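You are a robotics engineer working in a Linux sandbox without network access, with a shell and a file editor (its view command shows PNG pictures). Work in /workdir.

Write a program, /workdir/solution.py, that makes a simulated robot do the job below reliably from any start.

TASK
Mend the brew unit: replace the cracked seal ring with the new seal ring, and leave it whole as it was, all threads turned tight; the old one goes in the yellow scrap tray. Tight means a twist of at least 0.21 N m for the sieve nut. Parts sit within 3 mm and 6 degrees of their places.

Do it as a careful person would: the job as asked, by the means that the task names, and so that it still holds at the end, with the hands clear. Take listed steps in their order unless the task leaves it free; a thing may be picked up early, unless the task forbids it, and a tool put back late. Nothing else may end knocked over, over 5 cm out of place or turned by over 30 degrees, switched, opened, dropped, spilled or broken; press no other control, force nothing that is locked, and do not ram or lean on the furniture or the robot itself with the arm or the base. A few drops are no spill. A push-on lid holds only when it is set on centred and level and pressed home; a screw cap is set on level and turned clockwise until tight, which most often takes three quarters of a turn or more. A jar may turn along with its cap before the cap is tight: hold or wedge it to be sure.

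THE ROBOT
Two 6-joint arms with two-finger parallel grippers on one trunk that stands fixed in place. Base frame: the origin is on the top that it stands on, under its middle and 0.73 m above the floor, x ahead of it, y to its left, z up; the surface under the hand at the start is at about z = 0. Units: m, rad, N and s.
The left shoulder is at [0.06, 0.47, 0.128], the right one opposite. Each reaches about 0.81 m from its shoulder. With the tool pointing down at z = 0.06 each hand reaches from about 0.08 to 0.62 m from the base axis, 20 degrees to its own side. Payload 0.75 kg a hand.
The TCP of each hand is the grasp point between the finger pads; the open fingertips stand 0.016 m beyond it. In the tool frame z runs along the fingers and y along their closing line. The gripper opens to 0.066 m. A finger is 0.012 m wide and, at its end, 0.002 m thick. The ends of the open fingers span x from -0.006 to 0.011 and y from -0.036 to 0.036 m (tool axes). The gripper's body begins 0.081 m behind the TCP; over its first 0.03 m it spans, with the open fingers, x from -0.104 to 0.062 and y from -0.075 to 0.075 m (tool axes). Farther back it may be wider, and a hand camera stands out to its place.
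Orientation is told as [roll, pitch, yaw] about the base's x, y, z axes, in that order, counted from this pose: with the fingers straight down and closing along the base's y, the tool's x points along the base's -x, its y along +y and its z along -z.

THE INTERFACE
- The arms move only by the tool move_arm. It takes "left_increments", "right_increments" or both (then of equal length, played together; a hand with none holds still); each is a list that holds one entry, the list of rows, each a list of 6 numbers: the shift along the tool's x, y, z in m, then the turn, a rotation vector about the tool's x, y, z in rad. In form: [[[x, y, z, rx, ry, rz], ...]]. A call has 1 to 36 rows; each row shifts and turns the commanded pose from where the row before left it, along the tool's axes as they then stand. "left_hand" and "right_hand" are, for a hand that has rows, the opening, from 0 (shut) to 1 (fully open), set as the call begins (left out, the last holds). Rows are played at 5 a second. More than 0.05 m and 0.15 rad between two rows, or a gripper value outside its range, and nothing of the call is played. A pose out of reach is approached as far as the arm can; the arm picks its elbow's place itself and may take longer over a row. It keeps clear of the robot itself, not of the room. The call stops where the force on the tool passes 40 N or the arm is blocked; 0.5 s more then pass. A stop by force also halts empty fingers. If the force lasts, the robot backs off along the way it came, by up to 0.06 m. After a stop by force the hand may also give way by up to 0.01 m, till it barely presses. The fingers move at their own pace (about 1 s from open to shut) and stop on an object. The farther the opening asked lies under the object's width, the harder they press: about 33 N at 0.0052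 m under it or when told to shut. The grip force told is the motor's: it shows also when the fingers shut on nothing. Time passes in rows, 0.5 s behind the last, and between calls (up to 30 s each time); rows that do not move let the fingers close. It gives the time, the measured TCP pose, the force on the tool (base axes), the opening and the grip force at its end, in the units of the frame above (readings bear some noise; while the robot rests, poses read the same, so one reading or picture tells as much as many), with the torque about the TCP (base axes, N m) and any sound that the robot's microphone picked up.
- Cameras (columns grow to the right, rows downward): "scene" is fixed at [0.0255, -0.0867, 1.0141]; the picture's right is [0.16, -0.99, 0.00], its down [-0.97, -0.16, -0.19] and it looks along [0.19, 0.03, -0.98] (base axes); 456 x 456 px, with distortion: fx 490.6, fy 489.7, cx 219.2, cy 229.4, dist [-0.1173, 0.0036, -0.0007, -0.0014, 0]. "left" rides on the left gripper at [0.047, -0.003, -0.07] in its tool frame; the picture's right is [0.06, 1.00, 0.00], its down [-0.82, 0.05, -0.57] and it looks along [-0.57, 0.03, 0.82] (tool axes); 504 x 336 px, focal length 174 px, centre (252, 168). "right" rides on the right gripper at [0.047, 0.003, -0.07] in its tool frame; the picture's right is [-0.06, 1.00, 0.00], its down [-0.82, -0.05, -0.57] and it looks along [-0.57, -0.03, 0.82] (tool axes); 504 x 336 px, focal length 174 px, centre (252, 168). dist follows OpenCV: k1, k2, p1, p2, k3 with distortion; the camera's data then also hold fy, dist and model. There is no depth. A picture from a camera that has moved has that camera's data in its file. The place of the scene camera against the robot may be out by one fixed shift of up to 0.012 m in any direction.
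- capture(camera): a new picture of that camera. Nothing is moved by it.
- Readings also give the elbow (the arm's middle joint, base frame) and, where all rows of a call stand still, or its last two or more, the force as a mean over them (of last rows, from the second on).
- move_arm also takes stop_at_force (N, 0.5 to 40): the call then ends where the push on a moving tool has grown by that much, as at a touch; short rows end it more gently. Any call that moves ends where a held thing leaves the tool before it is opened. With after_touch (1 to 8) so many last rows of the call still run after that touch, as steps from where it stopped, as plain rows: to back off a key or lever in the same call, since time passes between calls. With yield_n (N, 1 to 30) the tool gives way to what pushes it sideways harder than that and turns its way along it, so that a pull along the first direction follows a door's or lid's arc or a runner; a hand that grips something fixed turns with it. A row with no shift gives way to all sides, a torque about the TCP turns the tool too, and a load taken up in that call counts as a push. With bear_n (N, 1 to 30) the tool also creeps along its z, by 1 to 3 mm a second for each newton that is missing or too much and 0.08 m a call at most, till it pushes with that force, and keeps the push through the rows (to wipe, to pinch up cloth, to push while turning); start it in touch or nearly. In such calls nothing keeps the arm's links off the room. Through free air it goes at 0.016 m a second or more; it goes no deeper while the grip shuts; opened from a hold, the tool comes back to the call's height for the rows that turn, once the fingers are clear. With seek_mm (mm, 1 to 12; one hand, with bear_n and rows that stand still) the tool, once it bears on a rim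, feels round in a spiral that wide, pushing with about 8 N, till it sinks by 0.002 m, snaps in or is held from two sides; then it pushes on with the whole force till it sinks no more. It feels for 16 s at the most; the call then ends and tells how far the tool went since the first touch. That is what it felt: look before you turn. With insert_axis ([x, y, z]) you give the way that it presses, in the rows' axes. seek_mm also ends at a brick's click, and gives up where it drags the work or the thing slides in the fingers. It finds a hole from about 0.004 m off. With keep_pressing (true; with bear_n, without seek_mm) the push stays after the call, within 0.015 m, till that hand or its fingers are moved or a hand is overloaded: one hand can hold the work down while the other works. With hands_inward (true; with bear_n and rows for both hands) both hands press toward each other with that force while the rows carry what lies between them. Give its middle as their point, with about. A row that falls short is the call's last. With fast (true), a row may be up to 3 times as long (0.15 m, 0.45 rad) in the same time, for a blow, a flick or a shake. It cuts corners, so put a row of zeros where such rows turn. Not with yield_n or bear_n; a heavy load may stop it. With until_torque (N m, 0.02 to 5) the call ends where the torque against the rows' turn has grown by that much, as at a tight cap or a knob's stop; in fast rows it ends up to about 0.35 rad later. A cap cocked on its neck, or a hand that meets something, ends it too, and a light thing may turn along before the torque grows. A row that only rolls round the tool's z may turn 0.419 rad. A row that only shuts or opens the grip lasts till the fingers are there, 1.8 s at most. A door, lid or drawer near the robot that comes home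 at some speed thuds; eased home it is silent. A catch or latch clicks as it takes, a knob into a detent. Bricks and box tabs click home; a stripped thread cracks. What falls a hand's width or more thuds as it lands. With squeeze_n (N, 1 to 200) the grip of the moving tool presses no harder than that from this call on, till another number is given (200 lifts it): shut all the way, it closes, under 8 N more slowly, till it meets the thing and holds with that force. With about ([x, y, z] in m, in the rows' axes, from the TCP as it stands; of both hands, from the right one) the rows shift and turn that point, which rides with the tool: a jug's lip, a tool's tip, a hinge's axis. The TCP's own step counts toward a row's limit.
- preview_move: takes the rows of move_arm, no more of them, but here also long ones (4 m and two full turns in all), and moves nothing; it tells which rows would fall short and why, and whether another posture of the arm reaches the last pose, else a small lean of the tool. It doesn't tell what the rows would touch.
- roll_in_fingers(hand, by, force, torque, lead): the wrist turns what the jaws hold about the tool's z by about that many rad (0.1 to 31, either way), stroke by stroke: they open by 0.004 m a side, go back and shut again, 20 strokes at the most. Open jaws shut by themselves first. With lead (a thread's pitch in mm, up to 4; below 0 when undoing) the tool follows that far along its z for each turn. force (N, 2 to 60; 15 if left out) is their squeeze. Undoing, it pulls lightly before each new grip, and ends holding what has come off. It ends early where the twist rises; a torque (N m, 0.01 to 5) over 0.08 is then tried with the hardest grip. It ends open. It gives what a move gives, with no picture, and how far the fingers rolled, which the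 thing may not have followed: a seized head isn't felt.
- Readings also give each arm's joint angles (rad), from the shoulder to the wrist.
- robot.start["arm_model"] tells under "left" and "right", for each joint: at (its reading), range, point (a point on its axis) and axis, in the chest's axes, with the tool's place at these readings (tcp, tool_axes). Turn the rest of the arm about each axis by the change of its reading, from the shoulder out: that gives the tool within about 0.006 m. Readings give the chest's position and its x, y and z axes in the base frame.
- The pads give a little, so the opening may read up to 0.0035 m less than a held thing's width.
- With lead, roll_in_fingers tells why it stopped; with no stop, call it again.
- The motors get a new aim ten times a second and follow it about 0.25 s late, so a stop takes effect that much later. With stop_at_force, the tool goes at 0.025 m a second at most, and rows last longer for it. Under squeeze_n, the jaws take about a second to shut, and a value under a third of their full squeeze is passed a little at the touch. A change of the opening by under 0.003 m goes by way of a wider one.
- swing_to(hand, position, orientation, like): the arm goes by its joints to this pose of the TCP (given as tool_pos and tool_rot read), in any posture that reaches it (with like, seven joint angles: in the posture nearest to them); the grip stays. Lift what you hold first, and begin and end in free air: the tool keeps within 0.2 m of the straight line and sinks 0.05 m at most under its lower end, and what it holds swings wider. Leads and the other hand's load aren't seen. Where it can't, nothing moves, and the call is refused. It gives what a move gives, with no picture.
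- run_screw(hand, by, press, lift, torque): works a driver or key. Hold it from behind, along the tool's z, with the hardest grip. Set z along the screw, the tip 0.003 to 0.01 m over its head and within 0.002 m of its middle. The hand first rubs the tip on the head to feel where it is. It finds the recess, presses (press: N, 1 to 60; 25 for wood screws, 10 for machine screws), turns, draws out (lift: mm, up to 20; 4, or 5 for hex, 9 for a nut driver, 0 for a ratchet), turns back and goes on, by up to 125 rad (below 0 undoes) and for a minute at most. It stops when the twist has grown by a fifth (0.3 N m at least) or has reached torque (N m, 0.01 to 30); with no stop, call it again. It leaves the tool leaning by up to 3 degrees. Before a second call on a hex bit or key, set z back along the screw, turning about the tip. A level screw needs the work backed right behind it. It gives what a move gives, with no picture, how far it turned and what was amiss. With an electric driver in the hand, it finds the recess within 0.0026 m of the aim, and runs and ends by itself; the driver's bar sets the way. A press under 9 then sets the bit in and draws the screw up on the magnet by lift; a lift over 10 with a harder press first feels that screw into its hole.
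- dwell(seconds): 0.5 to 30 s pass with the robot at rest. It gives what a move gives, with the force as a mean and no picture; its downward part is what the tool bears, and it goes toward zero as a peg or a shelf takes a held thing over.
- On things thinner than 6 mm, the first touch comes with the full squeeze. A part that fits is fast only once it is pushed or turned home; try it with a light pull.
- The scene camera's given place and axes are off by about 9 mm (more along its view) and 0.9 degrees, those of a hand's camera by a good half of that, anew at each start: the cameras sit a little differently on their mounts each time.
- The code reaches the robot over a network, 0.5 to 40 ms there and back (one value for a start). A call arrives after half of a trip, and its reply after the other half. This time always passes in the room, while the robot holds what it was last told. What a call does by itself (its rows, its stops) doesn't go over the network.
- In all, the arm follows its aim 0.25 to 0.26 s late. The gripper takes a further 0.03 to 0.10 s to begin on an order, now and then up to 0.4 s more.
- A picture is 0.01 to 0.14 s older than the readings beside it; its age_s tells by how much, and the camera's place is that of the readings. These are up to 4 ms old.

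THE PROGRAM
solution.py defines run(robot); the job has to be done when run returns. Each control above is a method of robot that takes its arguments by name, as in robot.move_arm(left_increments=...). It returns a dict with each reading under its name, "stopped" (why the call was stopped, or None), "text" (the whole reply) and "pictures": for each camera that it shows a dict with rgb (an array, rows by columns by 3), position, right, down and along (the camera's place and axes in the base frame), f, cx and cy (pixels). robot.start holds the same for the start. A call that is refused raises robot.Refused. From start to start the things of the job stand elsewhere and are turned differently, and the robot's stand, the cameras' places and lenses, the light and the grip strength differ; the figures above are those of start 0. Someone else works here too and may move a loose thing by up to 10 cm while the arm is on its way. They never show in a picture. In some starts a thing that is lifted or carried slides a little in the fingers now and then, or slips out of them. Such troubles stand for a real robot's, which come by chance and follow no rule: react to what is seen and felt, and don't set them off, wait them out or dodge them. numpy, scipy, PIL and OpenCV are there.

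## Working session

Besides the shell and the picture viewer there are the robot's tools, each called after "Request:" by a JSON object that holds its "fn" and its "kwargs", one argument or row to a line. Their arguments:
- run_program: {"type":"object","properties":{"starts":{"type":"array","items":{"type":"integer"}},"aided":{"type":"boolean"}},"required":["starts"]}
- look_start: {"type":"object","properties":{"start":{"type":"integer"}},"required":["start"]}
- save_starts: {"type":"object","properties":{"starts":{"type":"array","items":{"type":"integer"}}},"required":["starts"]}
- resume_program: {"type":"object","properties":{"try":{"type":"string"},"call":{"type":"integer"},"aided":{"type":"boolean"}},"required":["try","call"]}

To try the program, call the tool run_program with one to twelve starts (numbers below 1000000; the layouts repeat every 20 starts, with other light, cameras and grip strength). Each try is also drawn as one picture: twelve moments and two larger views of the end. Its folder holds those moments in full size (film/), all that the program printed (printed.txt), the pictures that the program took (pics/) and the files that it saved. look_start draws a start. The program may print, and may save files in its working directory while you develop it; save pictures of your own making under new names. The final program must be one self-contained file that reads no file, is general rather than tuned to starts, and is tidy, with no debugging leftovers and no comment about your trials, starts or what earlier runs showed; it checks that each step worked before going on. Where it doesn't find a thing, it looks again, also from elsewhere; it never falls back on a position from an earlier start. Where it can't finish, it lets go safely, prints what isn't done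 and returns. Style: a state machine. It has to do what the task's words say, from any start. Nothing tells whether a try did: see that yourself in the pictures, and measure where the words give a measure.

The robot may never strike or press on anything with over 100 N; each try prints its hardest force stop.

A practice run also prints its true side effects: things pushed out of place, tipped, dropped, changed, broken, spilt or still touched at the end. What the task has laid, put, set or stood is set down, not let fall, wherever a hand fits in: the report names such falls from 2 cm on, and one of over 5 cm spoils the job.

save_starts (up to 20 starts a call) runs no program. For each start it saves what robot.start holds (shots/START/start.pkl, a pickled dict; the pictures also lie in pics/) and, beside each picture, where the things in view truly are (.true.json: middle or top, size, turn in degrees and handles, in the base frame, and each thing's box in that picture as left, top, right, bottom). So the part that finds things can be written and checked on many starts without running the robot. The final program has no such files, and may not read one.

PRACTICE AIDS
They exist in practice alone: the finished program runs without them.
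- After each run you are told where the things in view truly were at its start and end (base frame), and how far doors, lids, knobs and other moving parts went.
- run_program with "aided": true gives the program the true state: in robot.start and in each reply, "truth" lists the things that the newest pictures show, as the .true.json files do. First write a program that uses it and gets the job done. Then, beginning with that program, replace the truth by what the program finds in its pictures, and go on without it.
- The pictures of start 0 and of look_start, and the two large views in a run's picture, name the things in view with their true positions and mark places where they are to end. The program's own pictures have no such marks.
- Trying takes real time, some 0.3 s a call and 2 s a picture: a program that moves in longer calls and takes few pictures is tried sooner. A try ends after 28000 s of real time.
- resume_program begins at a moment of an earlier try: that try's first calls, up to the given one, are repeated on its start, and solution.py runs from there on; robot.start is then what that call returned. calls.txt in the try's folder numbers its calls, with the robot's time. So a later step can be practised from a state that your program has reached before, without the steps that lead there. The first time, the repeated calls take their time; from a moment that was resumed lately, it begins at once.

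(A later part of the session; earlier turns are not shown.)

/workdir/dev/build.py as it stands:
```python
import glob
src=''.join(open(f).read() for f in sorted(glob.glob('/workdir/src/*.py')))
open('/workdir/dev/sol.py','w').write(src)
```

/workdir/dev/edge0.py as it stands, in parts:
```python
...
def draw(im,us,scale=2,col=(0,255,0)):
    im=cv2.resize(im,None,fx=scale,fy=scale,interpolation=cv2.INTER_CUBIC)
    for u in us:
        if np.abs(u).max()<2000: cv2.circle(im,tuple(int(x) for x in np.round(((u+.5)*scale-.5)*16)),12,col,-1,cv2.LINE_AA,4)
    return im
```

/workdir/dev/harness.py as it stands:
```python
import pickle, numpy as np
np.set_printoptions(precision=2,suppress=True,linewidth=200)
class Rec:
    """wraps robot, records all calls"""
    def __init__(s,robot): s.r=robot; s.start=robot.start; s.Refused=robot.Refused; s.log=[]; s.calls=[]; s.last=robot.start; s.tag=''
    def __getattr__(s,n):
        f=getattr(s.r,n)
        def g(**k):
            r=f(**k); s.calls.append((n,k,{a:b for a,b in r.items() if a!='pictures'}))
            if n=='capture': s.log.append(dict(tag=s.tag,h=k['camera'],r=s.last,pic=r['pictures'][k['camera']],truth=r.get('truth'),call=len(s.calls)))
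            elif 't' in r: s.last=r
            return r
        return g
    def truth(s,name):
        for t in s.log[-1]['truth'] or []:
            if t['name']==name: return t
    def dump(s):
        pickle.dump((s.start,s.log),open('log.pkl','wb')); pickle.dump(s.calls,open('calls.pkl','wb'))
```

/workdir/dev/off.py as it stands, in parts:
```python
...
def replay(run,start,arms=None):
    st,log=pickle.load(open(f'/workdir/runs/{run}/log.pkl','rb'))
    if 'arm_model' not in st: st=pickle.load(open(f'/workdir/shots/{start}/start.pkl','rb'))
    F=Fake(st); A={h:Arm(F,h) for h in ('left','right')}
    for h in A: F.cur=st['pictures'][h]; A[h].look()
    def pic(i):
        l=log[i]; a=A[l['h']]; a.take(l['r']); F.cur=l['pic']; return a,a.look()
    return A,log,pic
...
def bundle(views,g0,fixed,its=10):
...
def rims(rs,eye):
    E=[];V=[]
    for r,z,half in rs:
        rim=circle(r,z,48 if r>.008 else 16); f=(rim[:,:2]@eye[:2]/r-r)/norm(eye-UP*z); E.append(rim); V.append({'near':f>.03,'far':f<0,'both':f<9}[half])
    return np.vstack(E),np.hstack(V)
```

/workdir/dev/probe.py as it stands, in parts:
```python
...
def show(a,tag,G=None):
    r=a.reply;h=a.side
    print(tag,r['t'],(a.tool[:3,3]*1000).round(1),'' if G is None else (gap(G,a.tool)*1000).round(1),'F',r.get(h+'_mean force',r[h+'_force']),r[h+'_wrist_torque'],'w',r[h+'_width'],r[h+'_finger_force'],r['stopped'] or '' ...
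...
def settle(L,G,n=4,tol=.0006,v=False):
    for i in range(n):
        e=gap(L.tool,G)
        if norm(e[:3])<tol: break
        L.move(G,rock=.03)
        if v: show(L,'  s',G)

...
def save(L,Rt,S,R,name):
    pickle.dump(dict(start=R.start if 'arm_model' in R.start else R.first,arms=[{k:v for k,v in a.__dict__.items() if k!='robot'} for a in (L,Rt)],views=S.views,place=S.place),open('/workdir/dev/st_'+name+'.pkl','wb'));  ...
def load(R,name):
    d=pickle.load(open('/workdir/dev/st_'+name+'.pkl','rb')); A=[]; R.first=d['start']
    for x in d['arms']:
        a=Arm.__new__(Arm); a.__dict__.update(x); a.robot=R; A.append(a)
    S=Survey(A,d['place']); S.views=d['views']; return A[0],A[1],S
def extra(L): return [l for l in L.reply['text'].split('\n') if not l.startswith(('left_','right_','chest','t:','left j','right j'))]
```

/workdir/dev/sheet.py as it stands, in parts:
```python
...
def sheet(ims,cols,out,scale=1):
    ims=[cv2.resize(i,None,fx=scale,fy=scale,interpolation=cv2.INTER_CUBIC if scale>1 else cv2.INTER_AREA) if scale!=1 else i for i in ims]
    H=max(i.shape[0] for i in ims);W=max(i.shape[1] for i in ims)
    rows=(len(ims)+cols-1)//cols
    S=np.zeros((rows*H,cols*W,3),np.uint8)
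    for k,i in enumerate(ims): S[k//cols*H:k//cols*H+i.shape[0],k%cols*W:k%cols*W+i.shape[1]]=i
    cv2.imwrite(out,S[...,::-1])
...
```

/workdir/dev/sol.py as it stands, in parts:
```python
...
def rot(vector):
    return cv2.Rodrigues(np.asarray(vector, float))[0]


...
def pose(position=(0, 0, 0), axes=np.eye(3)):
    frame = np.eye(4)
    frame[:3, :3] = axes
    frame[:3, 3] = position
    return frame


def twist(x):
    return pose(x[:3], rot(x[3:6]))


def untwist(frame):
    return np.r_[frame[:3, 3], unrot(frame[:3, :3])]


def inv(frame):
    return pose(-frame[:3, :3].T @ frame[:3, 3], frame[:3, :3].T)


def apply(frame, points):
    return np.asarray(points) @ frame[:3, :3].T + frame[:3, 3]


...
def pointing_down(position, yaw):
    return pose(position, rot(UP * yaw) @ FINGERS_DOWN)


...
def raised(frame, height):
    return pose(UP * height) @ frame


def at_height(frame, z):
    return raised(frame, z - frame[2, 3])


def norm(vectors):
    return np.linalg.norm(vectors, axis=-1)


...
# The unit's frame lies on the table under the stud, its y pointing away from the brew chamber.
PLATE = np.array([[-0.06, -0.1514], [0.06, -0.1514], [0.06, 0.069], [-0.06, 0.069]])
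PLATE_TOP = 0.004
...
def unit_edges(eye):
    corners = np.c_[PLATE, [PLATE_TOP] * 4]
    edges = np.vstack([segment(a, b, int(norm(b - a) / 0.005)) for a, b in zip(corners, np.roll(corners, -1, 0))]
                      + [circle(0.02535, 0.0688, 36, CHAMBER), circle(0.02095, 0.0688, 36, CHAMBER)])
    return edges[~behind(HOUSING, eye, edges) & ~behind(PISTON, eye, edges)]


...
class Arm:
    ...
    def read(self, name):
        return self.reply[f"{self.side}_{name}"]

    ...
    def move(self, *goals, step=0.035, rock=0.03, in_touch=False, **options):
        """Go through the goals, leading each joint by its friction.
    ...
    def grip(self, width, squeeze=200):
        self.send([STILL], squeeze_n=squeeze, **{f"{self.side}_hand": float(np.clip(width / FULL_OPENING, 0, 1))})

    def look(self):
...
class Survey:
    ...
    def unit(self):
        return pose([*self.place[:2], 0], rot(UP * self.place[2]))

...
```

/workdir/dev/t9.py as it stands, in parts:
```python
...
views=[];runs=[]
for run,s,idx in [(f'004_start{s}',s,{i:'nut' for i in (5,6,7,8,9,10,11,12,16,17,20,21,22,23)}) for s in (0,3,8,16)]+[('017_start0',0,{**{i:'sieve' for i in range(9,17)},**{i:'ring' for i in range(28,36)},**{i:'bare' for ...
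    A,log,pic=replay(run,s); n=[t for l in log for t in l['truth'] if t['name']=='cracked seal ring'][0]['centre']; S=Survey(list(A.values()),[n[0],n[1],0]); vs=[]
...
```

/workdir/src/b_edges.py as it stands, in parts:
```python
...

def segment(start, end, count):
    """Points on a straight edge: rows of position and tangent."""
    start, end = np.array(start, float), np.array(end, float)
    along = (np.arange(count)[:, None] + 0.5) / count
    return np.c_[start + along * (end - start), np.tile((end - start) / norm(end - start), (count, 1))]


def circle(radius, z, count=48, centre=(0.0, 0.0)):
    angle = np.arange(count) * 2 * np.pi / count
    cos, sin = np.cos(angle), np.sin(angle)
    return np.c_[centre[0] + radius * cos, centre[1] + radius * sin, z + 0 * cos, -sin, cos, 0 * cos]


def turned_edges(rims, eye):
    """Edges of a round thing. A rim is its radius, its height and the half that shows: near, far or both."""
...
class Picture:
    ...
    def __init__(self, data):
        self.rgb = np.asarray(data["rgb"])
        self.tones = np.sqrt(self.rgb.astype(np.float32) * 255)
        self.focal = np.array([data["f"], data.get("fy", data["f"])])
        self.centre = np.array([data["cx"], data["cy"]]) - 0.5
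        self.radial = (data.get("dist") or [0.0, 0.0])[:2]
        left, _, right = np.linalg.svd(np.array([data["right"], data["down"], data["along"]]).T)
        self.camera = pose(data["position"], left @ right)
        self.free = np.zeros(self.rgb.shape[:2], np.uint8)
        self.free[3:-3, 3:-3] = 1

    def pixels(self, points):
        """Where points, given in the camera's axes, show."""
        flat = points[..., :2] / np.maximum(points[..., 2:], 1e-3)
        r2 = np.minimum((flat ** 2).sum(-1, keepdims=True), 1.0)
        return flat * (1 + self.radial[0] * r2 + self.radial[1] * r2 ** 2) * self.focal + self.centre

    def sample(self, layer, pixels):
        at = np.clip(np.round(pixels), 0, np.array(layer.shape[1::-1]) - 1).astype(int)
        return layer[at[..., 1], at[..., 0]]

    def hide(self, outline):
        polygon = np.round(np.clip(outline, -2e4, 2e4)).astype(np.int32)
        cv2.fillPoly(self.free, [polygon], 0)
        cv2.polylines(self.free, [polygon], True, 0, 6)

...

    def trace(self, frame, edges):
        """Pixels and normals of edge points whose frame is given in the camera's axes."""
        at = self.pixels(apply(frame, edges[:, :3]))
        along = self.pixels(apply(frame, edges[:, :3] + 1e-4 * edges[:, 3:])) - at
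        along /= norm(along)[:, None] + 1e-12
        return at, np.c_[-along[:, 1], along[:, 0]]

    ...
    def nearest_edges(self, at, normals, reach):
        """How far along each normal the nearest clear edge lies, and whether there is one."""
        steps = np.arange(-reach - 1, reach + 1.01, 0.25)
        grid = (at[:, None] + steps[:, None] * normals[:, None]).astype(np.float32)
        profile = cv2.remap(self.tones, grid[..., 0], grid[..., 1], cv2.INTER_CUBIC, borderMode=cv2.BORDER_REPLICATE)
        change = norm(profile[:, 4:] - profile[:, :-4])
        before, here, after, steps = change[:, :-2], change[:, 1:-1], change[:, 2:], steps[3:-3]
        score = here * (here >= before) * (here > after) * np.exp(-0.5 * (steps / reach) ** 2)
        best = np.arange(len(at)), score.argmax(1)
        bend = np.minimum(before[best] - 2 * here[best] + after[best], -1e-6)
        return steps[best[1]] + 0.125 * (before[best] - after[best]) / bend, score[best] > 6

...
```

View /workdir/v/s.png

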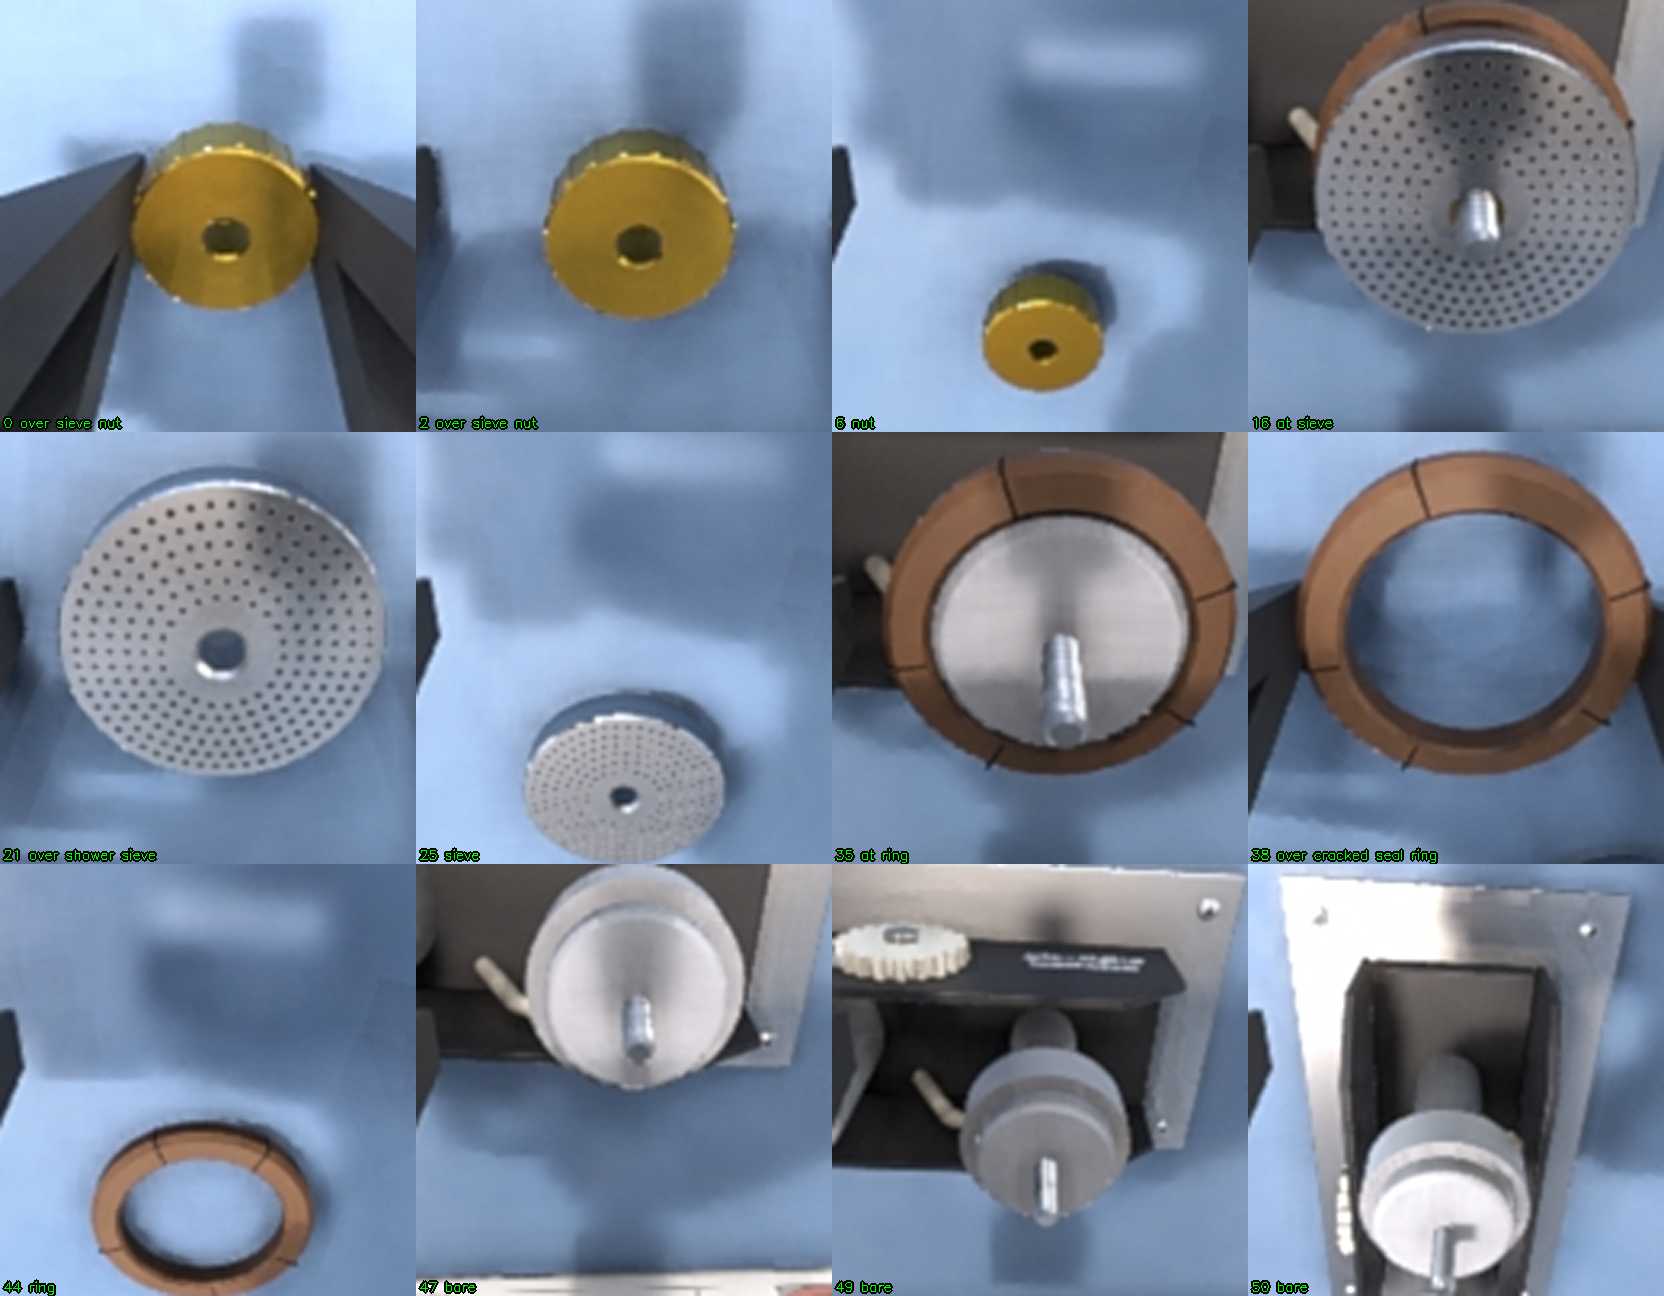

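```bash
cd /workdir/dev; sed -i "s/if 'arm_model' not in st:/if len(st.get('pictures',()))<3:/" off.py; time python3 t9.py
```

```text
{'px': 59.89, 'py0': -150.74, 'py1': 69.36, 'pz': 5.44, 'cy': -88.37, 'cz': 70.28, 'cro': 25.32, 'cri': 20.9, 'hr': 24.25, 'hz': 93.49, 'hb': 76.93, 'br': 19.55, 'bz': 100.16, 'ro': 27.0, 'ri': 20.7, 'rt': 99.7, 'rb': 95.11, 'sr': 24.58, 'sz': 111.03, 'nr': 14.06, 'nz': 126.73, 'nh': 3.22, 'nhz': 127.05} 0.2453636541031301
[0.07 0.23 0.1  0.22 0.09 0.13 0.03 0.02 0.04 0.18 0.28 0.04 0.13 0.   1.   0.   0.16 0.02 0.12 0.02 0.12 0.02 0.12]
[-0.    0.17 -0.4  -2.83  2.27  0.22] -0.22900997870774512 [0.22 0.26 0.29 0.35 0.42 0.31]
[ 0.   -0.05 -0.08 -1.16  3.37 -0.03] -0.14208005347817573 [0.22 0.3  0.24 0.32 0.33 0.26]
[-0.   -0.49  0.03  2.19 -1.07 -6.  ] -0.18259259029774638 [0.45 0.24 0.55 0.52 0.71 0.42]
[-0.   -0.31 -0.09  2.    0.69 -1.01] -0.6281469620626289 [0.74 0.52 0.41 0.35 1.27 0.31]
[ 0.    0.01 -0.17 -2.82  2.22  0.02] -0.24811017949746664 [0.21 0.19 0.25 0.23 0.24 0.2 ]
real	0m26.440s
user	0m25.341s
sys	0m1.193s
```

View /workdir/v/s.png

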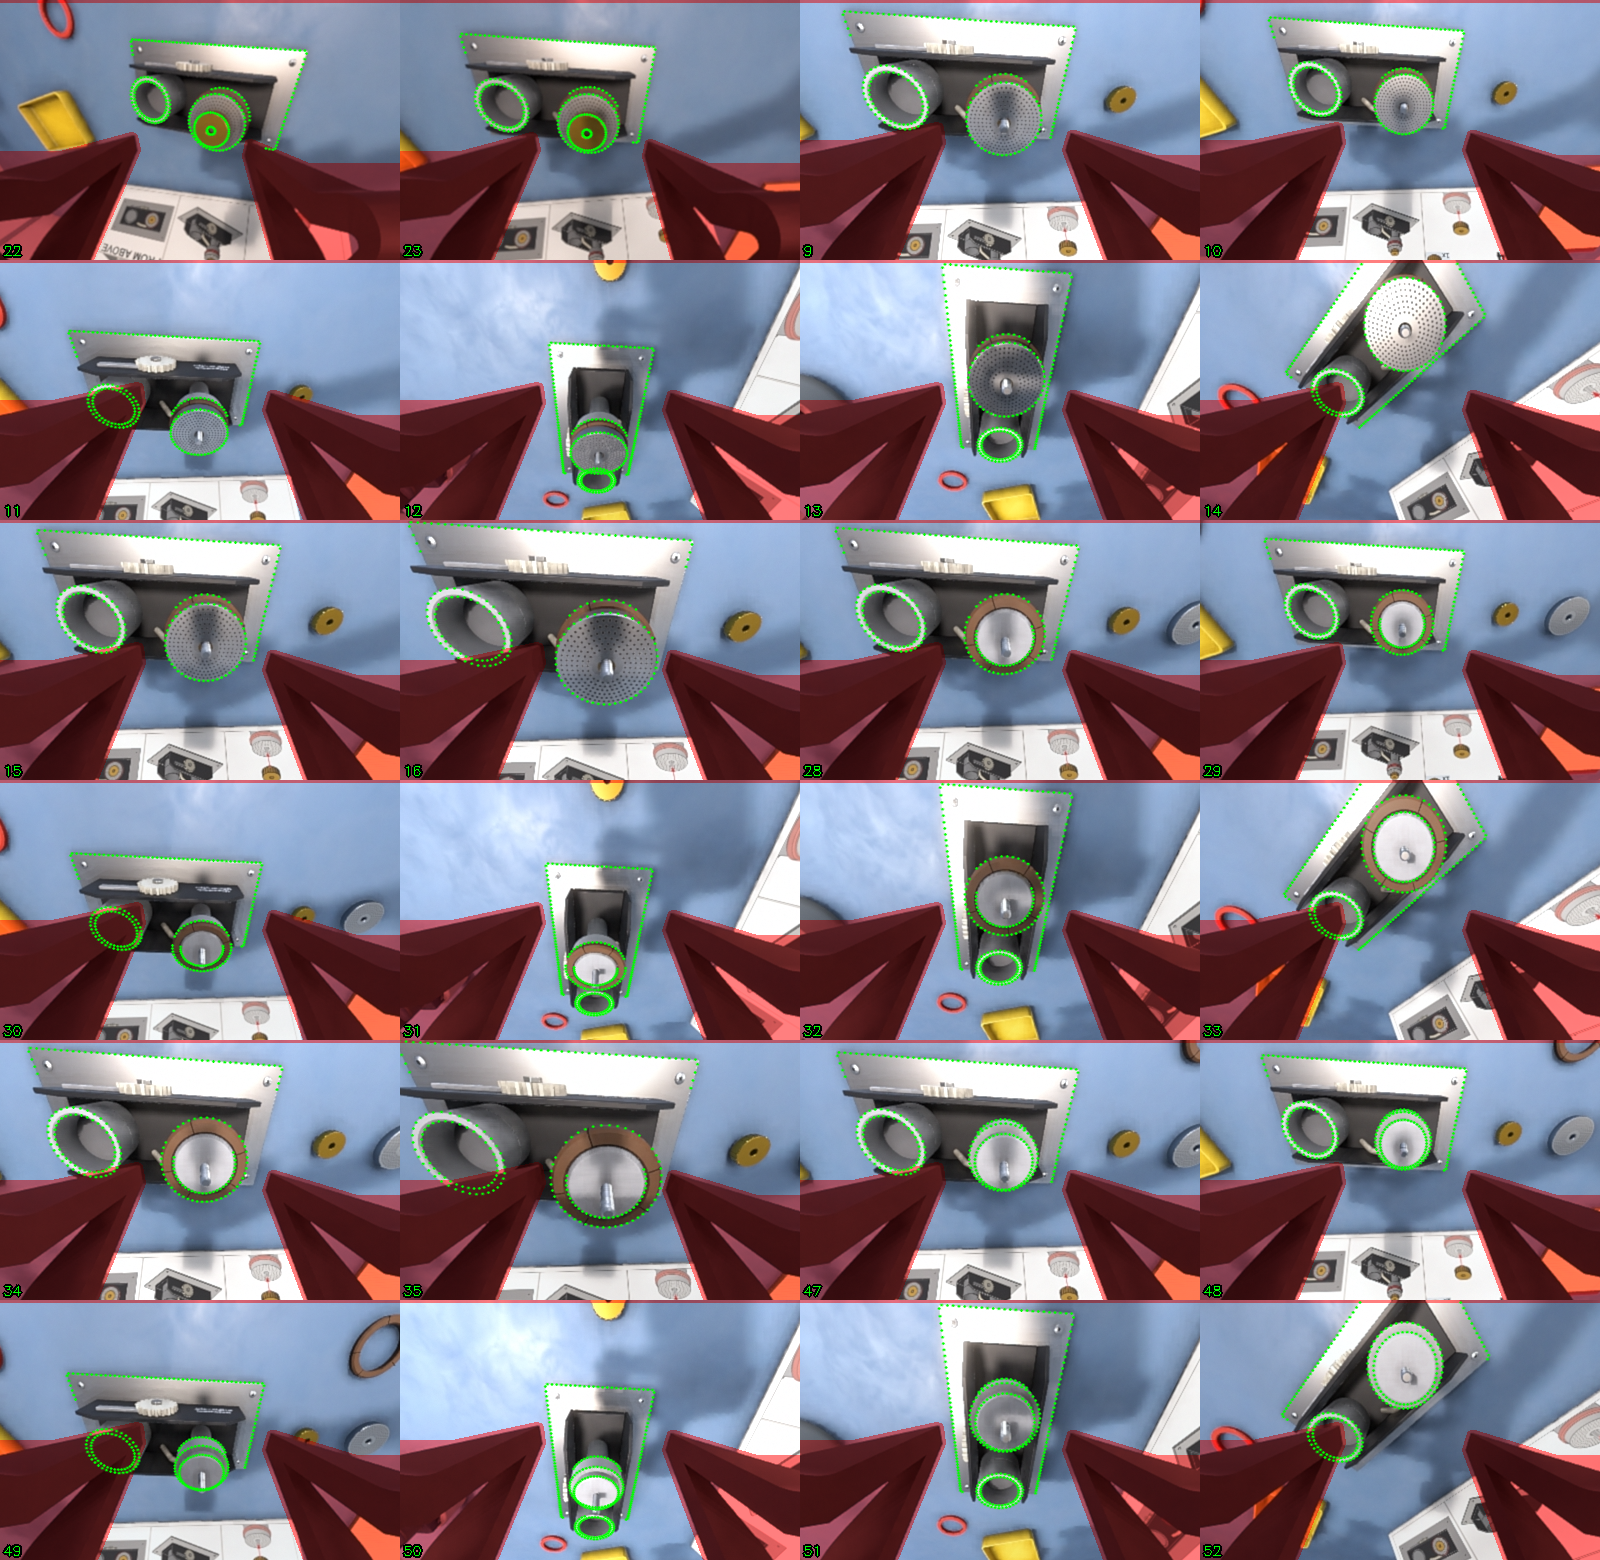

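```bash
cd /workdir/dev; cat > t10.py <<'EOF'
from off import *
A,log,pic=replay('017_start0',0); A['left'].zeros=np.radians([0,.01,-.17,-2.82,2.22,.02]); ims=[]
for idx,c,g0,fixed,f in (
 (range(38,47),[.1585,.275],dict(ro=27,rt=6.3,rb=1.7,ri=20.5,it=7.5,ib=.5),('ro','rt'),lambda g:[(g['ro'],g['rt'],'far'),(g['ro'],g['rb'],'near'),(g['ri'],g['it'],'near'),(g['ri'],g['ib'],'far')]),
 (range(19,28),[.259,.3236],dict(r=24.58,z=9.6,zn=9.3,zb=.5,h=3.8,hz=10),('r','z'),lambda g:[(g['r'],g['z'],'far'),(g['r'],g['zn'],'near'),(g['r'],g['zb'],'near'),(g['h'],g['hz'],'both')]),
 (range(0,9),[.26,.2355],dict(r=14.06,z=15.3,zn=15,zb=4.5,h=3.2,hz=15.7),('r','z'),lambda g:[(g['r'],g['z'],'far'),(g['r'],g['zn'],'near'),(g['r'],g['zb'],'near'),(g['h'],g['hz'],'both')])):
    views=[]
    for i in idx:
        a,p=pic(i); G=inv(p.camera)@pose([*c,.015 if i==idx[0] else 0]); rs=f({k:v/1000 for k,v in g0.items()})
        fit=max([p.fit(lambda e:turned_edges(rs,e),lambda x:G@twist(x),[.005]*3+[.006]*3,(5,4,3,2),np.r_[d,0,0,0]) for d in itertools.product((-.002,.002),repeat=3)],key=lambda f:f.hits)
        views.append(dict(p=p,T=fit.frame,T0=G,sig=[.01]*3+[.005]*3,m=lambda g,e,f=f:rims(f(g),e),i=i,sh=fit.share))
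    bundle(views,g0,fixed)
    for V in views: print(V['i'],round(V['sh'],2),untwist(V['p'].camera@V['T'])*1000)
    for V in views[:6]:
        u=V['u'].mean(0).astype(int); o=np.maximum(u-62,0); ims.append(draw(V['p'].rgb[o[1]:o[1]+124,o[0]:o[0]+124].copy(),V['u']-o,2.4))
sheet(ims,6,'/workdir/v/s.png')
EOF
python3 t10.py
```

```text
{'ro': 27.0, 'rt': 6.3, 'rb': 1.44, 'ri': 20.7, 'it': 6.92, 'ib': 0.35} 0.18059329688549042
[0.   0.   0.31 0.05 0.25 0.12]
38 0.87 [160.75 274.51  18.25   0.96   1.27   0.  ]
39 0.86 [159.04 273.82  -0.22  -0.54  -3.24   0.  ]
40 0.82 [159.09 274.38  -0.26  -1.69  -2.83  -0.  ]
41 0.92 [158.91 274.36  -0.01   0.26  -1.78   0.  ]
42 0.96 [159.08 274.67  -0.01   0.01  -1.73  -0.  ]
43 0.94 [159.66 274.43   0.01  -1.18   0.26   0.  ]
44 0.93 [158.73 273.22  -0.2    0.95  -0.18  -0.  ]
45 0.9 [158.83 273.87  -0.22   0.46  -0.17   0.  ]
46 0.84 [159.08 273.99  -0.07  -0.39   0.72   0.  ]
{'r': 24.58, 'z': 9.6, 'zn': 8.2, 'zb': -0.17, 'h': 3.53, 'hz': 8.7} 0.202019602060318
[0.   0.   0.29 0.31 0.04 0.14]
19 0.7 [260.33 323.96  13.97  -2.77   1.14  -0.  ]
20 0.7 [259.73 323.2   -3.38  -0.41   1.24  -0.  ]
21 0.81 [259.42 323.36  -0.39  -0.68  -1.68  -0.  ]
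22 0.74 [259.4  323.5   -0.89  -1.27  -1.95   0.  ]
23 0.65 [259.48 323.42  -1.7   -0.08  -1.33   0.  ]
24 0.91 [259.55 323.4   -0.15  -1.34   0.2    0.  ]
25 0.83 [258.62 321.8   -0.64   0.98   1.33  -0.  ]
26 0.63 [258.65 322.55  -0.73  -1.02   0.31  -0.  ]
27 0.89 [259.06 322.75  -1.28  -0.17  -0.65   0.  ]
{'r': 14.06, 'z': 15.3, 'zn': 15.07, 'zb': 5.52, 'h': 3.29, 'hz': 15.55} 0.2301859501749277
[0.   0.   0.25 0.29 0.03 0.13]
0 0.73 [261.62 233.49  17.38  -0.68   1.03   0.  ]
1 0.83 [260.83 235.17  -0.58   0.4    0.98  -0.  ]
2 0.84 [261.   235.28  -0.54  -1.12   1.36  -0.  ]
3 0.9 [260.73 235.4   -1.14  -0.8   -0.11  -0.  ]
4 0.86 [261.24 235.57  -2.25   0.01   0.45  -0.  ]
5 0.88 [260.72 235.53   0.45  -0.93  -0.93   0.  ]
6 0.94 [260.07 234.08  -0.6   -0.44  -0.8    0.  ]
7 0.82 [260.34 234.69  -0.17  -1.35  -1.17   0.  ]
8 0.9 [260.73 234.8   -0.84  -0.46  -0.21  -0.  ]
```

View /workdir/v/s.png

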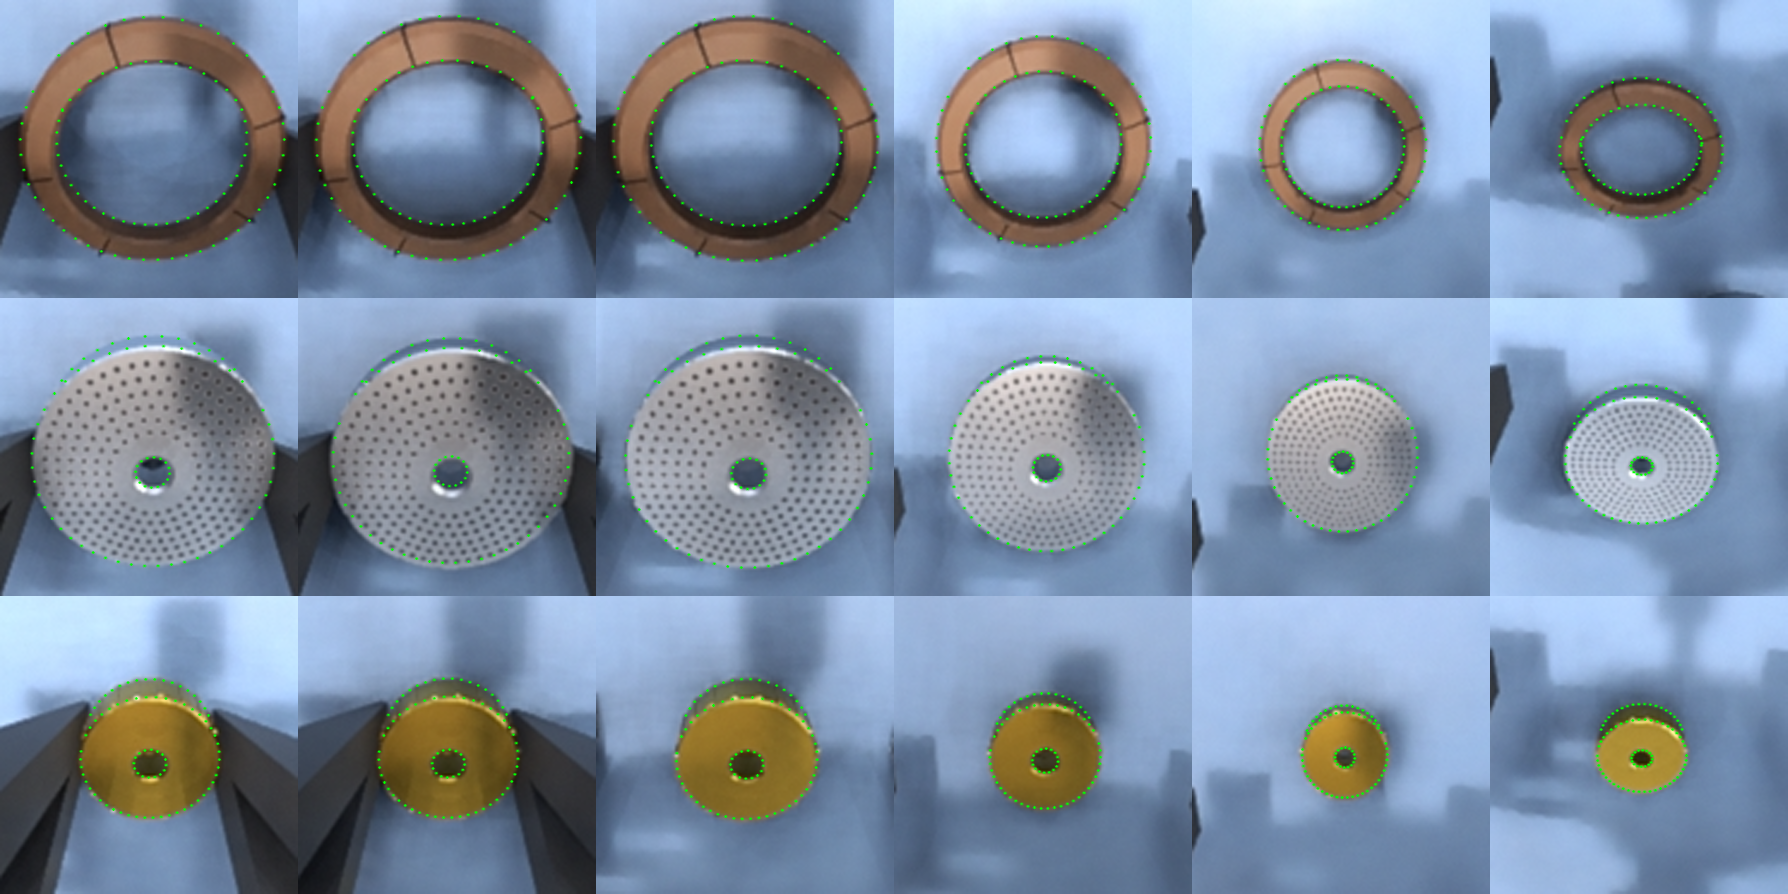

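```bash
cd /workdir; python3 - <<'EOF'
s=open('src/b_edges.py').read()
s=s.replace('''        self.tones = np.sqrt(self.rgb.astype(np.float32) * 255)
''','''        tones = np.sqrt(self.rgb.astype(np.float32) * 255)
        self.tones = tones + (COLOUR_GAIN - 1) * (tones - tones.mean(2, keepdims=True))
''')
s=s.replace('''        profile = cv2.remap(self.tones, grid[..., 0], grid[..., 1], cv2.INTER_CUBIC, borderMode=cv2.BORDER_REPLICATE)
''','''        along = (normals[:, None, ::-1] * [1, -1]).astype(np.float32)
        profile = np.median([cv2.remap(self.tones, grid + shift * along, None, cv2.INTER_CUBIC, None, cv2.BORDER_REPLICATE)
                             for shift in SHIFTS], axis=0)
''')
s=s.replace("def segment(","COLOUR_GAIN = 2.5\nSHIFTS = (-2, -1, 0, 1, 2)\n\n\ndef segment(",1)
open('src/b_edges.py','w').write(s)
s=open('src/c_things.py').read()
s=s.replace("[[-0.06, -0.1514], [0.06, -0.1514], [0.06, 0.069], [-0.06, 0.069]]","[[-0.0599, -0.1507], [0.0599, -0.1507], [0.0599, 0.0694], [-0.0599, 0.0694]]").replace("-0.0887","-0.0884").replace("0.02535, 0.0688","0.0253, 0.0689").replace("0.02095, 0.0688","0.0209, 0.0689")
s+='''

class Part:
    """A round part. Its frame lies in the middle of its underside."""

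    def __init__(self, name, radius, height, seat, grasp, rims):
        self.name, self.radius, self.height, self.rims = name, radius, height, rims
        self.seat = seat      # height of its underside in the unit
        self.grasp = grasp    # height of the TCP over its underside when it is held

    def edges(self, eye):
        return turned_edges(self.rims, eye)


RING_RIMS = [(0.027, 0.0064, "far"), (0.027, 0.0015, "near"), (0.0207, 0.007, "near"), (0.0207, 0.0005, "far")]
OLD_RING = Part("cracked ring", 0.027, 0.008, 0.092, 0.019, RING_RIMS)
NEW_RING = Part("new ring", 0.027, 0.008, 0.092, 0.019, RING_RIMS)
SIEVE = Part("sieve", 0.0246, 0.01, 0.1, 0.0198,
             [(0.0245, 0.0094, "far"), (0.0245, 0.0082, "near"), (0.0245, 0.0, "near"), (0.0035, 0.0086, "both")])
NUT = Part("nut", 0.014, 0.016, 0.11, 0.0215,
           [(0.014, 0.0151, "both"), (0.014, 0.0053, "near"), (0.0033, 0.0154, "both")])
PISTON_RIMS = [(0.02425, 0.092, "both"), (0.02425, 0.0755, "near"), (0.01955, 0.0988, "both")]


def search_part(picture, part, guess, span, rise, tilts=(0.0,), lean=0.006):
    """Fit a part in a picture from a guess of its frame; tilts are turns about that frame's y to try."""
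    slopes = picture.slopes(1.0) * picture.free[..., None, None]
    pitch = 1.3 * norm(guess[:3, 3]) / picture.focal[0]
    flat, upright = (np.linspace(-s, s, 2 * int(s / p) + 1) for s, p in ((span, pitch), (rise, 2 * pitch)))
    shifts = np.array(list(itertools.product(flat, flat, upright if len(upright) > 1 else [0.0])))
    starts = []
    for tilt in tilts:
        turned = pose(axes=rot([0, tilt, 0]))
        edges = part.edges(inv(guess @ turned)[:3, 3])[::2]
        _, normals = picture.trace(guess @ turned, edges)
        at = picture.pixels(apply(guess, apply(turned, edges[:, :3])[None] + shifts[:, None]))
        score = np.minimum(norm(np.einsum("spcd,pd->spc", picture.sample(slopes, at), normals)), 12).mean(1)
        starts += [(score[k], np.r_[shifts[k], 0, tilt, 0]) for k in np.argsort(-score)[:6]]
    starts.sort(key=lambda start: -start[0])
    spread = [span, span, rise, lean, max(lean, np.ptp(tilts) / 2), 1e-3]
    fits = [picture.fit(part.edges, lambda x: guess @ twist(x), spread, (3, 3, 2, 2), x0) for _, x0 in starts[:8]]
    return max(fits, key=lambda fit: fit.hits)
'''
open('src/c_things.py','w').write(s)
EOF
python3 dev/build.py; cd dev; cat > t11.py <<'EOF'
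from off import *
import sol,time
A,log,pic=replay('017_start0',0); A['left'].zeros=np.radians([0,.01,-.17,-2.82,2.22,.02])
for cg,sh in ((1,(0,)),(2.5,(0,)),(2.5,(-2,-1,0,1,2)),(4,(-1.5,0,1.5))):
  sol.COLOUR_GAIN=cg; sol.SHIFTS=sh; print(cg,sh); t=time.time()
  for idx,c,part in ((range(39,47),[.1585,.275,0],OLD_RING),(range(20,28),[.259,.3236,0],SIEVE),(range(9,18),[.26,.096,0.1],SIEVE),(range(1,9),[.26,.2355,0],NUT)):
    X=[]
    for i in idx:
        a,p=pic(i); f=search_part(p,part,inv(p.camera)@pose(c),.006,.004); X.append(np.r_[f.x[:3]*1000,f.share])
    X=np.array(X); print(' ',part.name,X.std(0)[:3],X[:,2],X[:,3])
  print(time.time()-t)
EOF
python3 t11.py
```

```text
1 (0,)
  cracked ring [0.29 0.47 0.12] [-0.4  -0.5  -0.16 -0.3  -0.18 -0.46 -0.34 -0.19] [0.91 0.94 0.95 0.93 0.9  0.9  0.87 0.78]
  sieve [0.31 0.38 0.55] [-0.11  0.16 -0.35 -1.37  0.52  0.05 -0.38 -0.77] [0.85 0.84 0.87 0.71 0.95 0.93 0.71 0.9 ]
  sieve [0.31 0.2  0.47] [0.89 0.87 2.24 1.52 2.24 1.52 1.28 1.5  1.79] [0.66 0.77 0.75 0.8  0.68 0.79 0.72 0.69 0.68]
  nut [0.3  0.33 0.62] [-0.18 -0.1  -0.27 -1.3   0.91  0.09  0.63  0.01] [0.92 0.86 0.92 0.89 0.89 0.88 0.83 0.9 ]
1.0939288139343262
2.5 (0,)
  cracked ring [0.47 0.57 0.2 ] [-0.61 -0.71 -0.47 -0.94 -0.94 -0.81 -0.52 -0.39] [0.89 0.88 0.97 0.99 0.99 0.98 0.92 0.86]
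  sieve [0.28 0.41 0.47] [-0.11  0.17 -0.31 -1.07  0.52 -0.18 -0.27 -0.77] [0.88 0.84 0.89 0.83 0.93 0.92 0.82 0.92]
  sieve [0.3  0.17 0.42] [1.04 0.98 2.17 1.76 2.25 1.49 1.35 1.57 1.81] [0.69 0.77 0.79 0.82 0.7  0.81 0.73 0.76 0.75]
  nut [0.54 0.63 1.1 ] [-0.15 -0.07 -0.65 -3.54 -0.53 -1.25 -0.39  0.09] [0.96 0.91 0.91 0.84 0.92 0.89 0.83 0.96]
1.1950693130493164
2.5 (-2, -1, 0, 1, 2)
  cracked ring [0.48 0.61 0.21] [-0.6  -0.66 -0.56 -0.98 -1.01 -0.96 -0.59 -0.41] [0.91 0.93 0.95 0.99 0.98 0.98 0.93 0.87]
  sieve [0.28 0.42 0.48] [-0.1   0.11 -0.38 -1.16  0.54 -0.21 -0.29 -0.74] [0.89 0.93 0.93 0.82 0.95 0.91 0.82 0.9 ]
  sieve [0.3  0.16 0.47] [0.95 0.83 2.1  1.67 2.28 1.27 1.21 1.57 1.86] [0.72 0.73 0.79 0.8  0.73 0.79 0.76 0.82 0.86]
  nut [0.64 0.74 1.25] [-0.32 -0.05 -0.97 -4.24 -0.74 -1.46 -0.97 -0.29] [0.96 0.95 0.95 0.84 0.86 0.85 0.88 1.  ]
1.8492295742034912
4 (-1.5, 0, 1.5)
  cracked ring [0.55 0.72 0.32] [-0.63 -0.79 -0.87 -1.6  -1.13 -1.28 -0.84 -0.6 ] [0.99 0.94 0.99 1.   1.   0.98 0.92 1.  ]
  sieve [0.26 0.44 0.46] [-0.06  0.11 -0.45 -0.97  0.59 -0.39 -0.29 -0.72] [0.92 0.93 0.87 0.83 0.95 0.85 0.84 0.89]
  sieve [0.26 0.19 0.38] [1.1  1.11 1.88 1.66 2.33 1.35 1.4  1.67 1.89] [0.72 0.74 0.79 0.81 0.74 0.81 0.78 0.84 0.86]
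  nut [0.67 0.87 1.4 ] [-0.31 -0.25 -1.7  -4.66 -0.97 -2.11 -1.09 -0.09] [0.92 0.94 0.86 0.83 0.83 0.85 0.84 0.92]
1.4829356670379639
```

```bash
cd /workdir; python3 - <<'EOF'
s=open('src/b_edges.py').read()
s=s.replace('''        tones = np.sqrt(self.rgb.astype(np.float32) * 255)
        self.tones = tones + (COLOUR_GAIN - 1) * (tones - tones.mean(2, keepdims=True))
''','''        self.tones = np.sqrt(self.rgb.astype(np.float32) * 255)
''')
s=s.replace("np.median([cv2.remap","np.mean([cv2.remap").replace("                             for shift in SHIFTS]","                           for shift in (-1, 0, 1)]").replace("COLOUR_GAIN = 2.5\nSHIFTS = (-2, -1, 0, 1, 2)\n\n\n","")
s=s.replace('''    def trace(''','''    def hide_part(self, part, frame):
        rims = np.vstack([circle(part.radius, z) for z in (0, part.height)])[:, :3]
        self.hide(cv2.convexHull(self.pixels(apply(frame, rims)).astype(np.float32))[:, 0])

    def trace(''')
open('src/b_edges.py','w').write(s)
EOF
python3 dev/build.py; tail -2 runs/017_start0/calls.txt
cat >> dev/probe.py <<'EOF'
def tr(R,n):
    t=R.truth(n); return t and (t['centre'],t['tilt'],t['foot_top_z'],t['yaw'])
def pick(L,R,part,c):
    L.move(at_height(L.tool,.17),pointing_down([c[0],c[1],.17],0),pointing_down([c[0],c[1],.06],0)); p=L.look()
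    f=search_part(p,part,inv(p.camera)@pose(c),.01,.004); P=p.camera@f.frame
    G=pointing_down(P[:3,3]+[0 if part is NUT else .002,0,part.grasp],0); L.move(raised(G,.012)); L.move(G,step=.004); L.settle(G); L.grip(0); L.move(raised(G,.03),step=.01)
    return held(L,part,inv(G)@P)[0]
def held(L,part,H):
    p=L.look(); f=search_part(p,part,inv(L.mount)@H,.003,.003,(-.1,0,.1)); print('  held',f.x*1000,round(f.share,2)); p.hide_part(part,f.frame)
    return L.mount@f.frame,p
def ed(eye): return np.vstack([unit_edges(eye),turned_edges(PISTON_RIMS[1:2],eye)])
def over(L,S,part,H,z,yaw=0):
    G=pointing_down(S.unit[:3,3]+[0,0,z+part.grasp],yaw); L.move(G)
    H,p=held(L,part,H); g=inv(p.camera)@S.unit; f=p.fit(unit_edges,lambda x:g@twist(x),[.002]*3+[.004]*3); U=p.camera@f.frame; print('  unit',f.x*1000,f.hits)
    return H,U
def goal(H,U,z,off=(0,0),yaw=0):
    G=pointing_down([0,0,0],yaw); G[:3,3]=apply(U,[*off,z])-G[:3,:3]@H[:3,3]; return G
EOF
cat > solution.py <<'EOF'
import sys; sys.path.insert(0,'/workdir/dev')
from probe import *
def run(robot):
    R=Rec(robot)
    try:
        L,Rt,S=load(R,'bare')
        for part,c,name,top in ((OLD_RING,[.16,.275,0],'cracked seal ring',.104),(SIEVE,[.26,.324,0],'shower sieve',.12),(NUT,[.26,.2355,0],'sieve nut',.121)):
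            H=pick(L,R,part,c); L.move(at_height(L.tool,.17)); L.move(pointing_down(S.unit[:3,3]+[0,0,.17],0))
            H,U=over(L,S,part,H,.128)
            for off in (.003,.002,.0013,0):
                G=goal(H,U,top,(off,0)); L.move(G,step=.01); L.settle(G,.0005)
                G=goal(H,U,part.seat+(.006 if part is NUT else 0),(off,0))
                L.move(raised(G,-.001 if part is OLD_RING else .009 if part is SIEVE else -.005),step=.002); show(L,name+str(off),G); L.look(); print('   ',tr(R,name),extra(L))
                if off: L.move(goal(H,U,top),in_touch=True,step=.005)
            if part is NUT: break
            L.move(G,in_touch=True,step=.003); L.grip(.066); L.move(at_height(G,.16)); L.look(); print('   ',tr(R,name))
        save(L,Rt,S,R,'nuton')
    finally: R.dump()
EOF
```

```text
245 335.9 s move_arm
246 335.9 s capture
```

Request:
{"fn": "resume_program", "kwargs": {
  "try": "runs/017_start0",
  "call": 246,
  "aided": true
}}

```text
start 0: the program ran to its end; ended at 509 s after 128 calls; force stops 0; side effects: brew nut is still touched; picture: runs/018_start0/film.png
truly, at the start (base frame, m): new seal ring middle [0.178, -0.146, 0.004], turned 31.0 degrees; shower sieve middle [0.26, 0.09, 0.105], turned -90.0 degrees; sieve nut middle [0.26, 0.09, 0.118], turned -90.0 degrees; cracked seal ring middle [0.26, 0.09, 0.096], turned -90.0 degrees; yellow scrap tray top [0.299, -0.226, 0.004], turned -71.0 degrees; scrap tray middle [0.299, -0.226, 0.013], turned -71.0 degrees; leaflet middle [0.547, 0.077, 0.133], turned -86.0 degrees
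truly, at the end (base frame, m): new seal ring middle [0.178, -0.146, 0.004], turned 31.0 degrees; shower sieve middle [0.26, 0.09, 0.105], turned -90.0 degrees; sieve nut middle [0.261, 0.089, 0.125], turned -145.0 degrees; cracked seal ring middle [0.259, 0.09, 0.096], turned -89.0 degrees; yellow scrap tray top [0.299, -0.226, 0.004], turned -71.0 degrees; scrap tray middle [0.299, -0.226, 0.013], turned -71.0 degrees; leaflet middle [0.547, 0.077, 0.133], turned -86.0 degrees
.0) []
cracked seal ring0.002 374.1 [265.9  95.6 115.3] [ 2.2 -0.7  5.2 -6.6 -5.2 -1.6] F [1.3, -2.5, 14.9] [0.62, 0.18, -0.03] w 0.0528 33.0 
    ([0.264, 0.089, 0.102], 11, [0.092, 0.111], -89.0) []
cracked seal ring0.0013 384.9 [263.7  95.7 114. ] [ 0.7 -0.5  3.9 -6.  -6.  10.1] F [3.5, -4.8, 10.9] [0.37, -0.05, 0.02] w 0.0528 33.2 
    ([0.262, 0.09, 0.1], 11, [0.091, 0.11], -88.0) []
cracked seal ring0 393.2 [261.4  96.1 112.6] [-0.3 -0.1  2.5 -3.9 -2.4 -1. ] F [-2.0, 6.1, 3.4] [-0.2, -0.18, 0.04] w 0.0528 33.3 
    ([0.26, 0.09, 0.099], 7, [0.092, 0.106], -89.0) []
    ([0.259, 0.09, 0.096], 0, [0.092, 0.1], -89.0)
  held [-0.01 -0.    1.39 -0.47 -1.4  -0.  ] 0.83
  held [-0.3  -0.11 -0.3  -0.79 86.68  0.  ] 0.65
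  unit [-0.06 -0.06  0.1  -3.78 -1.28  0.17] 134
shower sieve0.003 424.0 [265.   95.9 135.3] [ -0.2  -0.1  16.5 -17.2  -7.7  -3.2] F [-6.5, 6.9, 14.5] [0.33, 0.32, -0.06] w 0.048 32.9 
    ([0.262, 0.089, 0.123], 19, [0.111, 0.136], -90.0) []
shower sieve0.002 433.4 [263.6  95.8 130.5] [-0.5 -0.2 11.7 -1.5  1.1  0.9] F [0.6, -0.3, 7.1] [0.29, 0.0, -0.04] w 0.048 32.8 
    ([0.261, 0.09, 0.119], 20, [0.106, 0.132], -90.0) []
shower sieve0.0013 442.9 [263.7  95.6 130.9] [ 0.3 -0.4 12.   1.7  3.5 -5.9] F [-4.0, 6.7, 5.8] [-0.03, -0.21, -0.01] w 0.048 32.7 
    ([0.261, 0.09, 0.119], 20, [0.106, 0.132], -90.0) []
shower sieve0 453.6 [263.5  95.9 130.3] [  1.3  -0.1  11.4  -5.6 -10.4   5.3] F [3.7, -3.6, 11.4] [0.27, 0.16, -0.03] w 0.048 32.8 
    ([0.261, 0.09, 0.118], 19, [0.106, 0.131], -90.0) []
    ([0.26, 0.09, 0.105], 0, [0.1, 0.11], -90.0)
  held [-0.27  0.06  0.28 -0.62 60.24  0.  ] 0.69
  held [-0.32  0.15  0.38 -0.23 11.6   0.  ] 0.6
  unit [-0.08 -0.08  0.4  -4.45 -1.61  1.17] 136
sieve nut0.003 481.8 [265.7  94.6 141. ] [  2.3  -1.2   3.8 -21.2 -15.3   0.4] F [-1.1, 1.3, 14.6] [0.17, 0.21, 0.02] w 0.026 32.3 
    ([0.266, 0.088, 0.129], 6, [0.119, 0.139], -146.0) []
sieve nut0.002 492.5 [261.2  95.4 137.1] [-1.1 -0.4 -0.1 -2.5  0.7  0.7] F [-2.0, 4.1, 11.6] [0.22, -0.06, 0.01] w 0.026 33.0 
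    ([0.261, 0.089, 0.125], 7, [0.115, 0.135], -145.0) []
sieve nut0.0013 499.3 [261.2  95.4 137.1] [-0.5 -0.4 -0.2 -1.5 -3.4 -0.4] F [0.1, -1.4, 12.3] [0.3, 0.16, 0.0] w 0.0256 33.5 
    ([0.261, 0.089, 0.125], 6, [0.115, 0.135], -145.0) []
sieve nut0 508.5 [261.   95.5 137. ] [ 0.7 -0.3 -0.2 -6.6 -4.7  6.4] F [-1.2, 3.6, 8.9] [-0.06, -0.02, 0.05] w 0.0256 33.3 
    ([0.261, 0.089, 0.125], 6, [0.115, 0.135], -145.0) []
SAVED nuton after call 128
```

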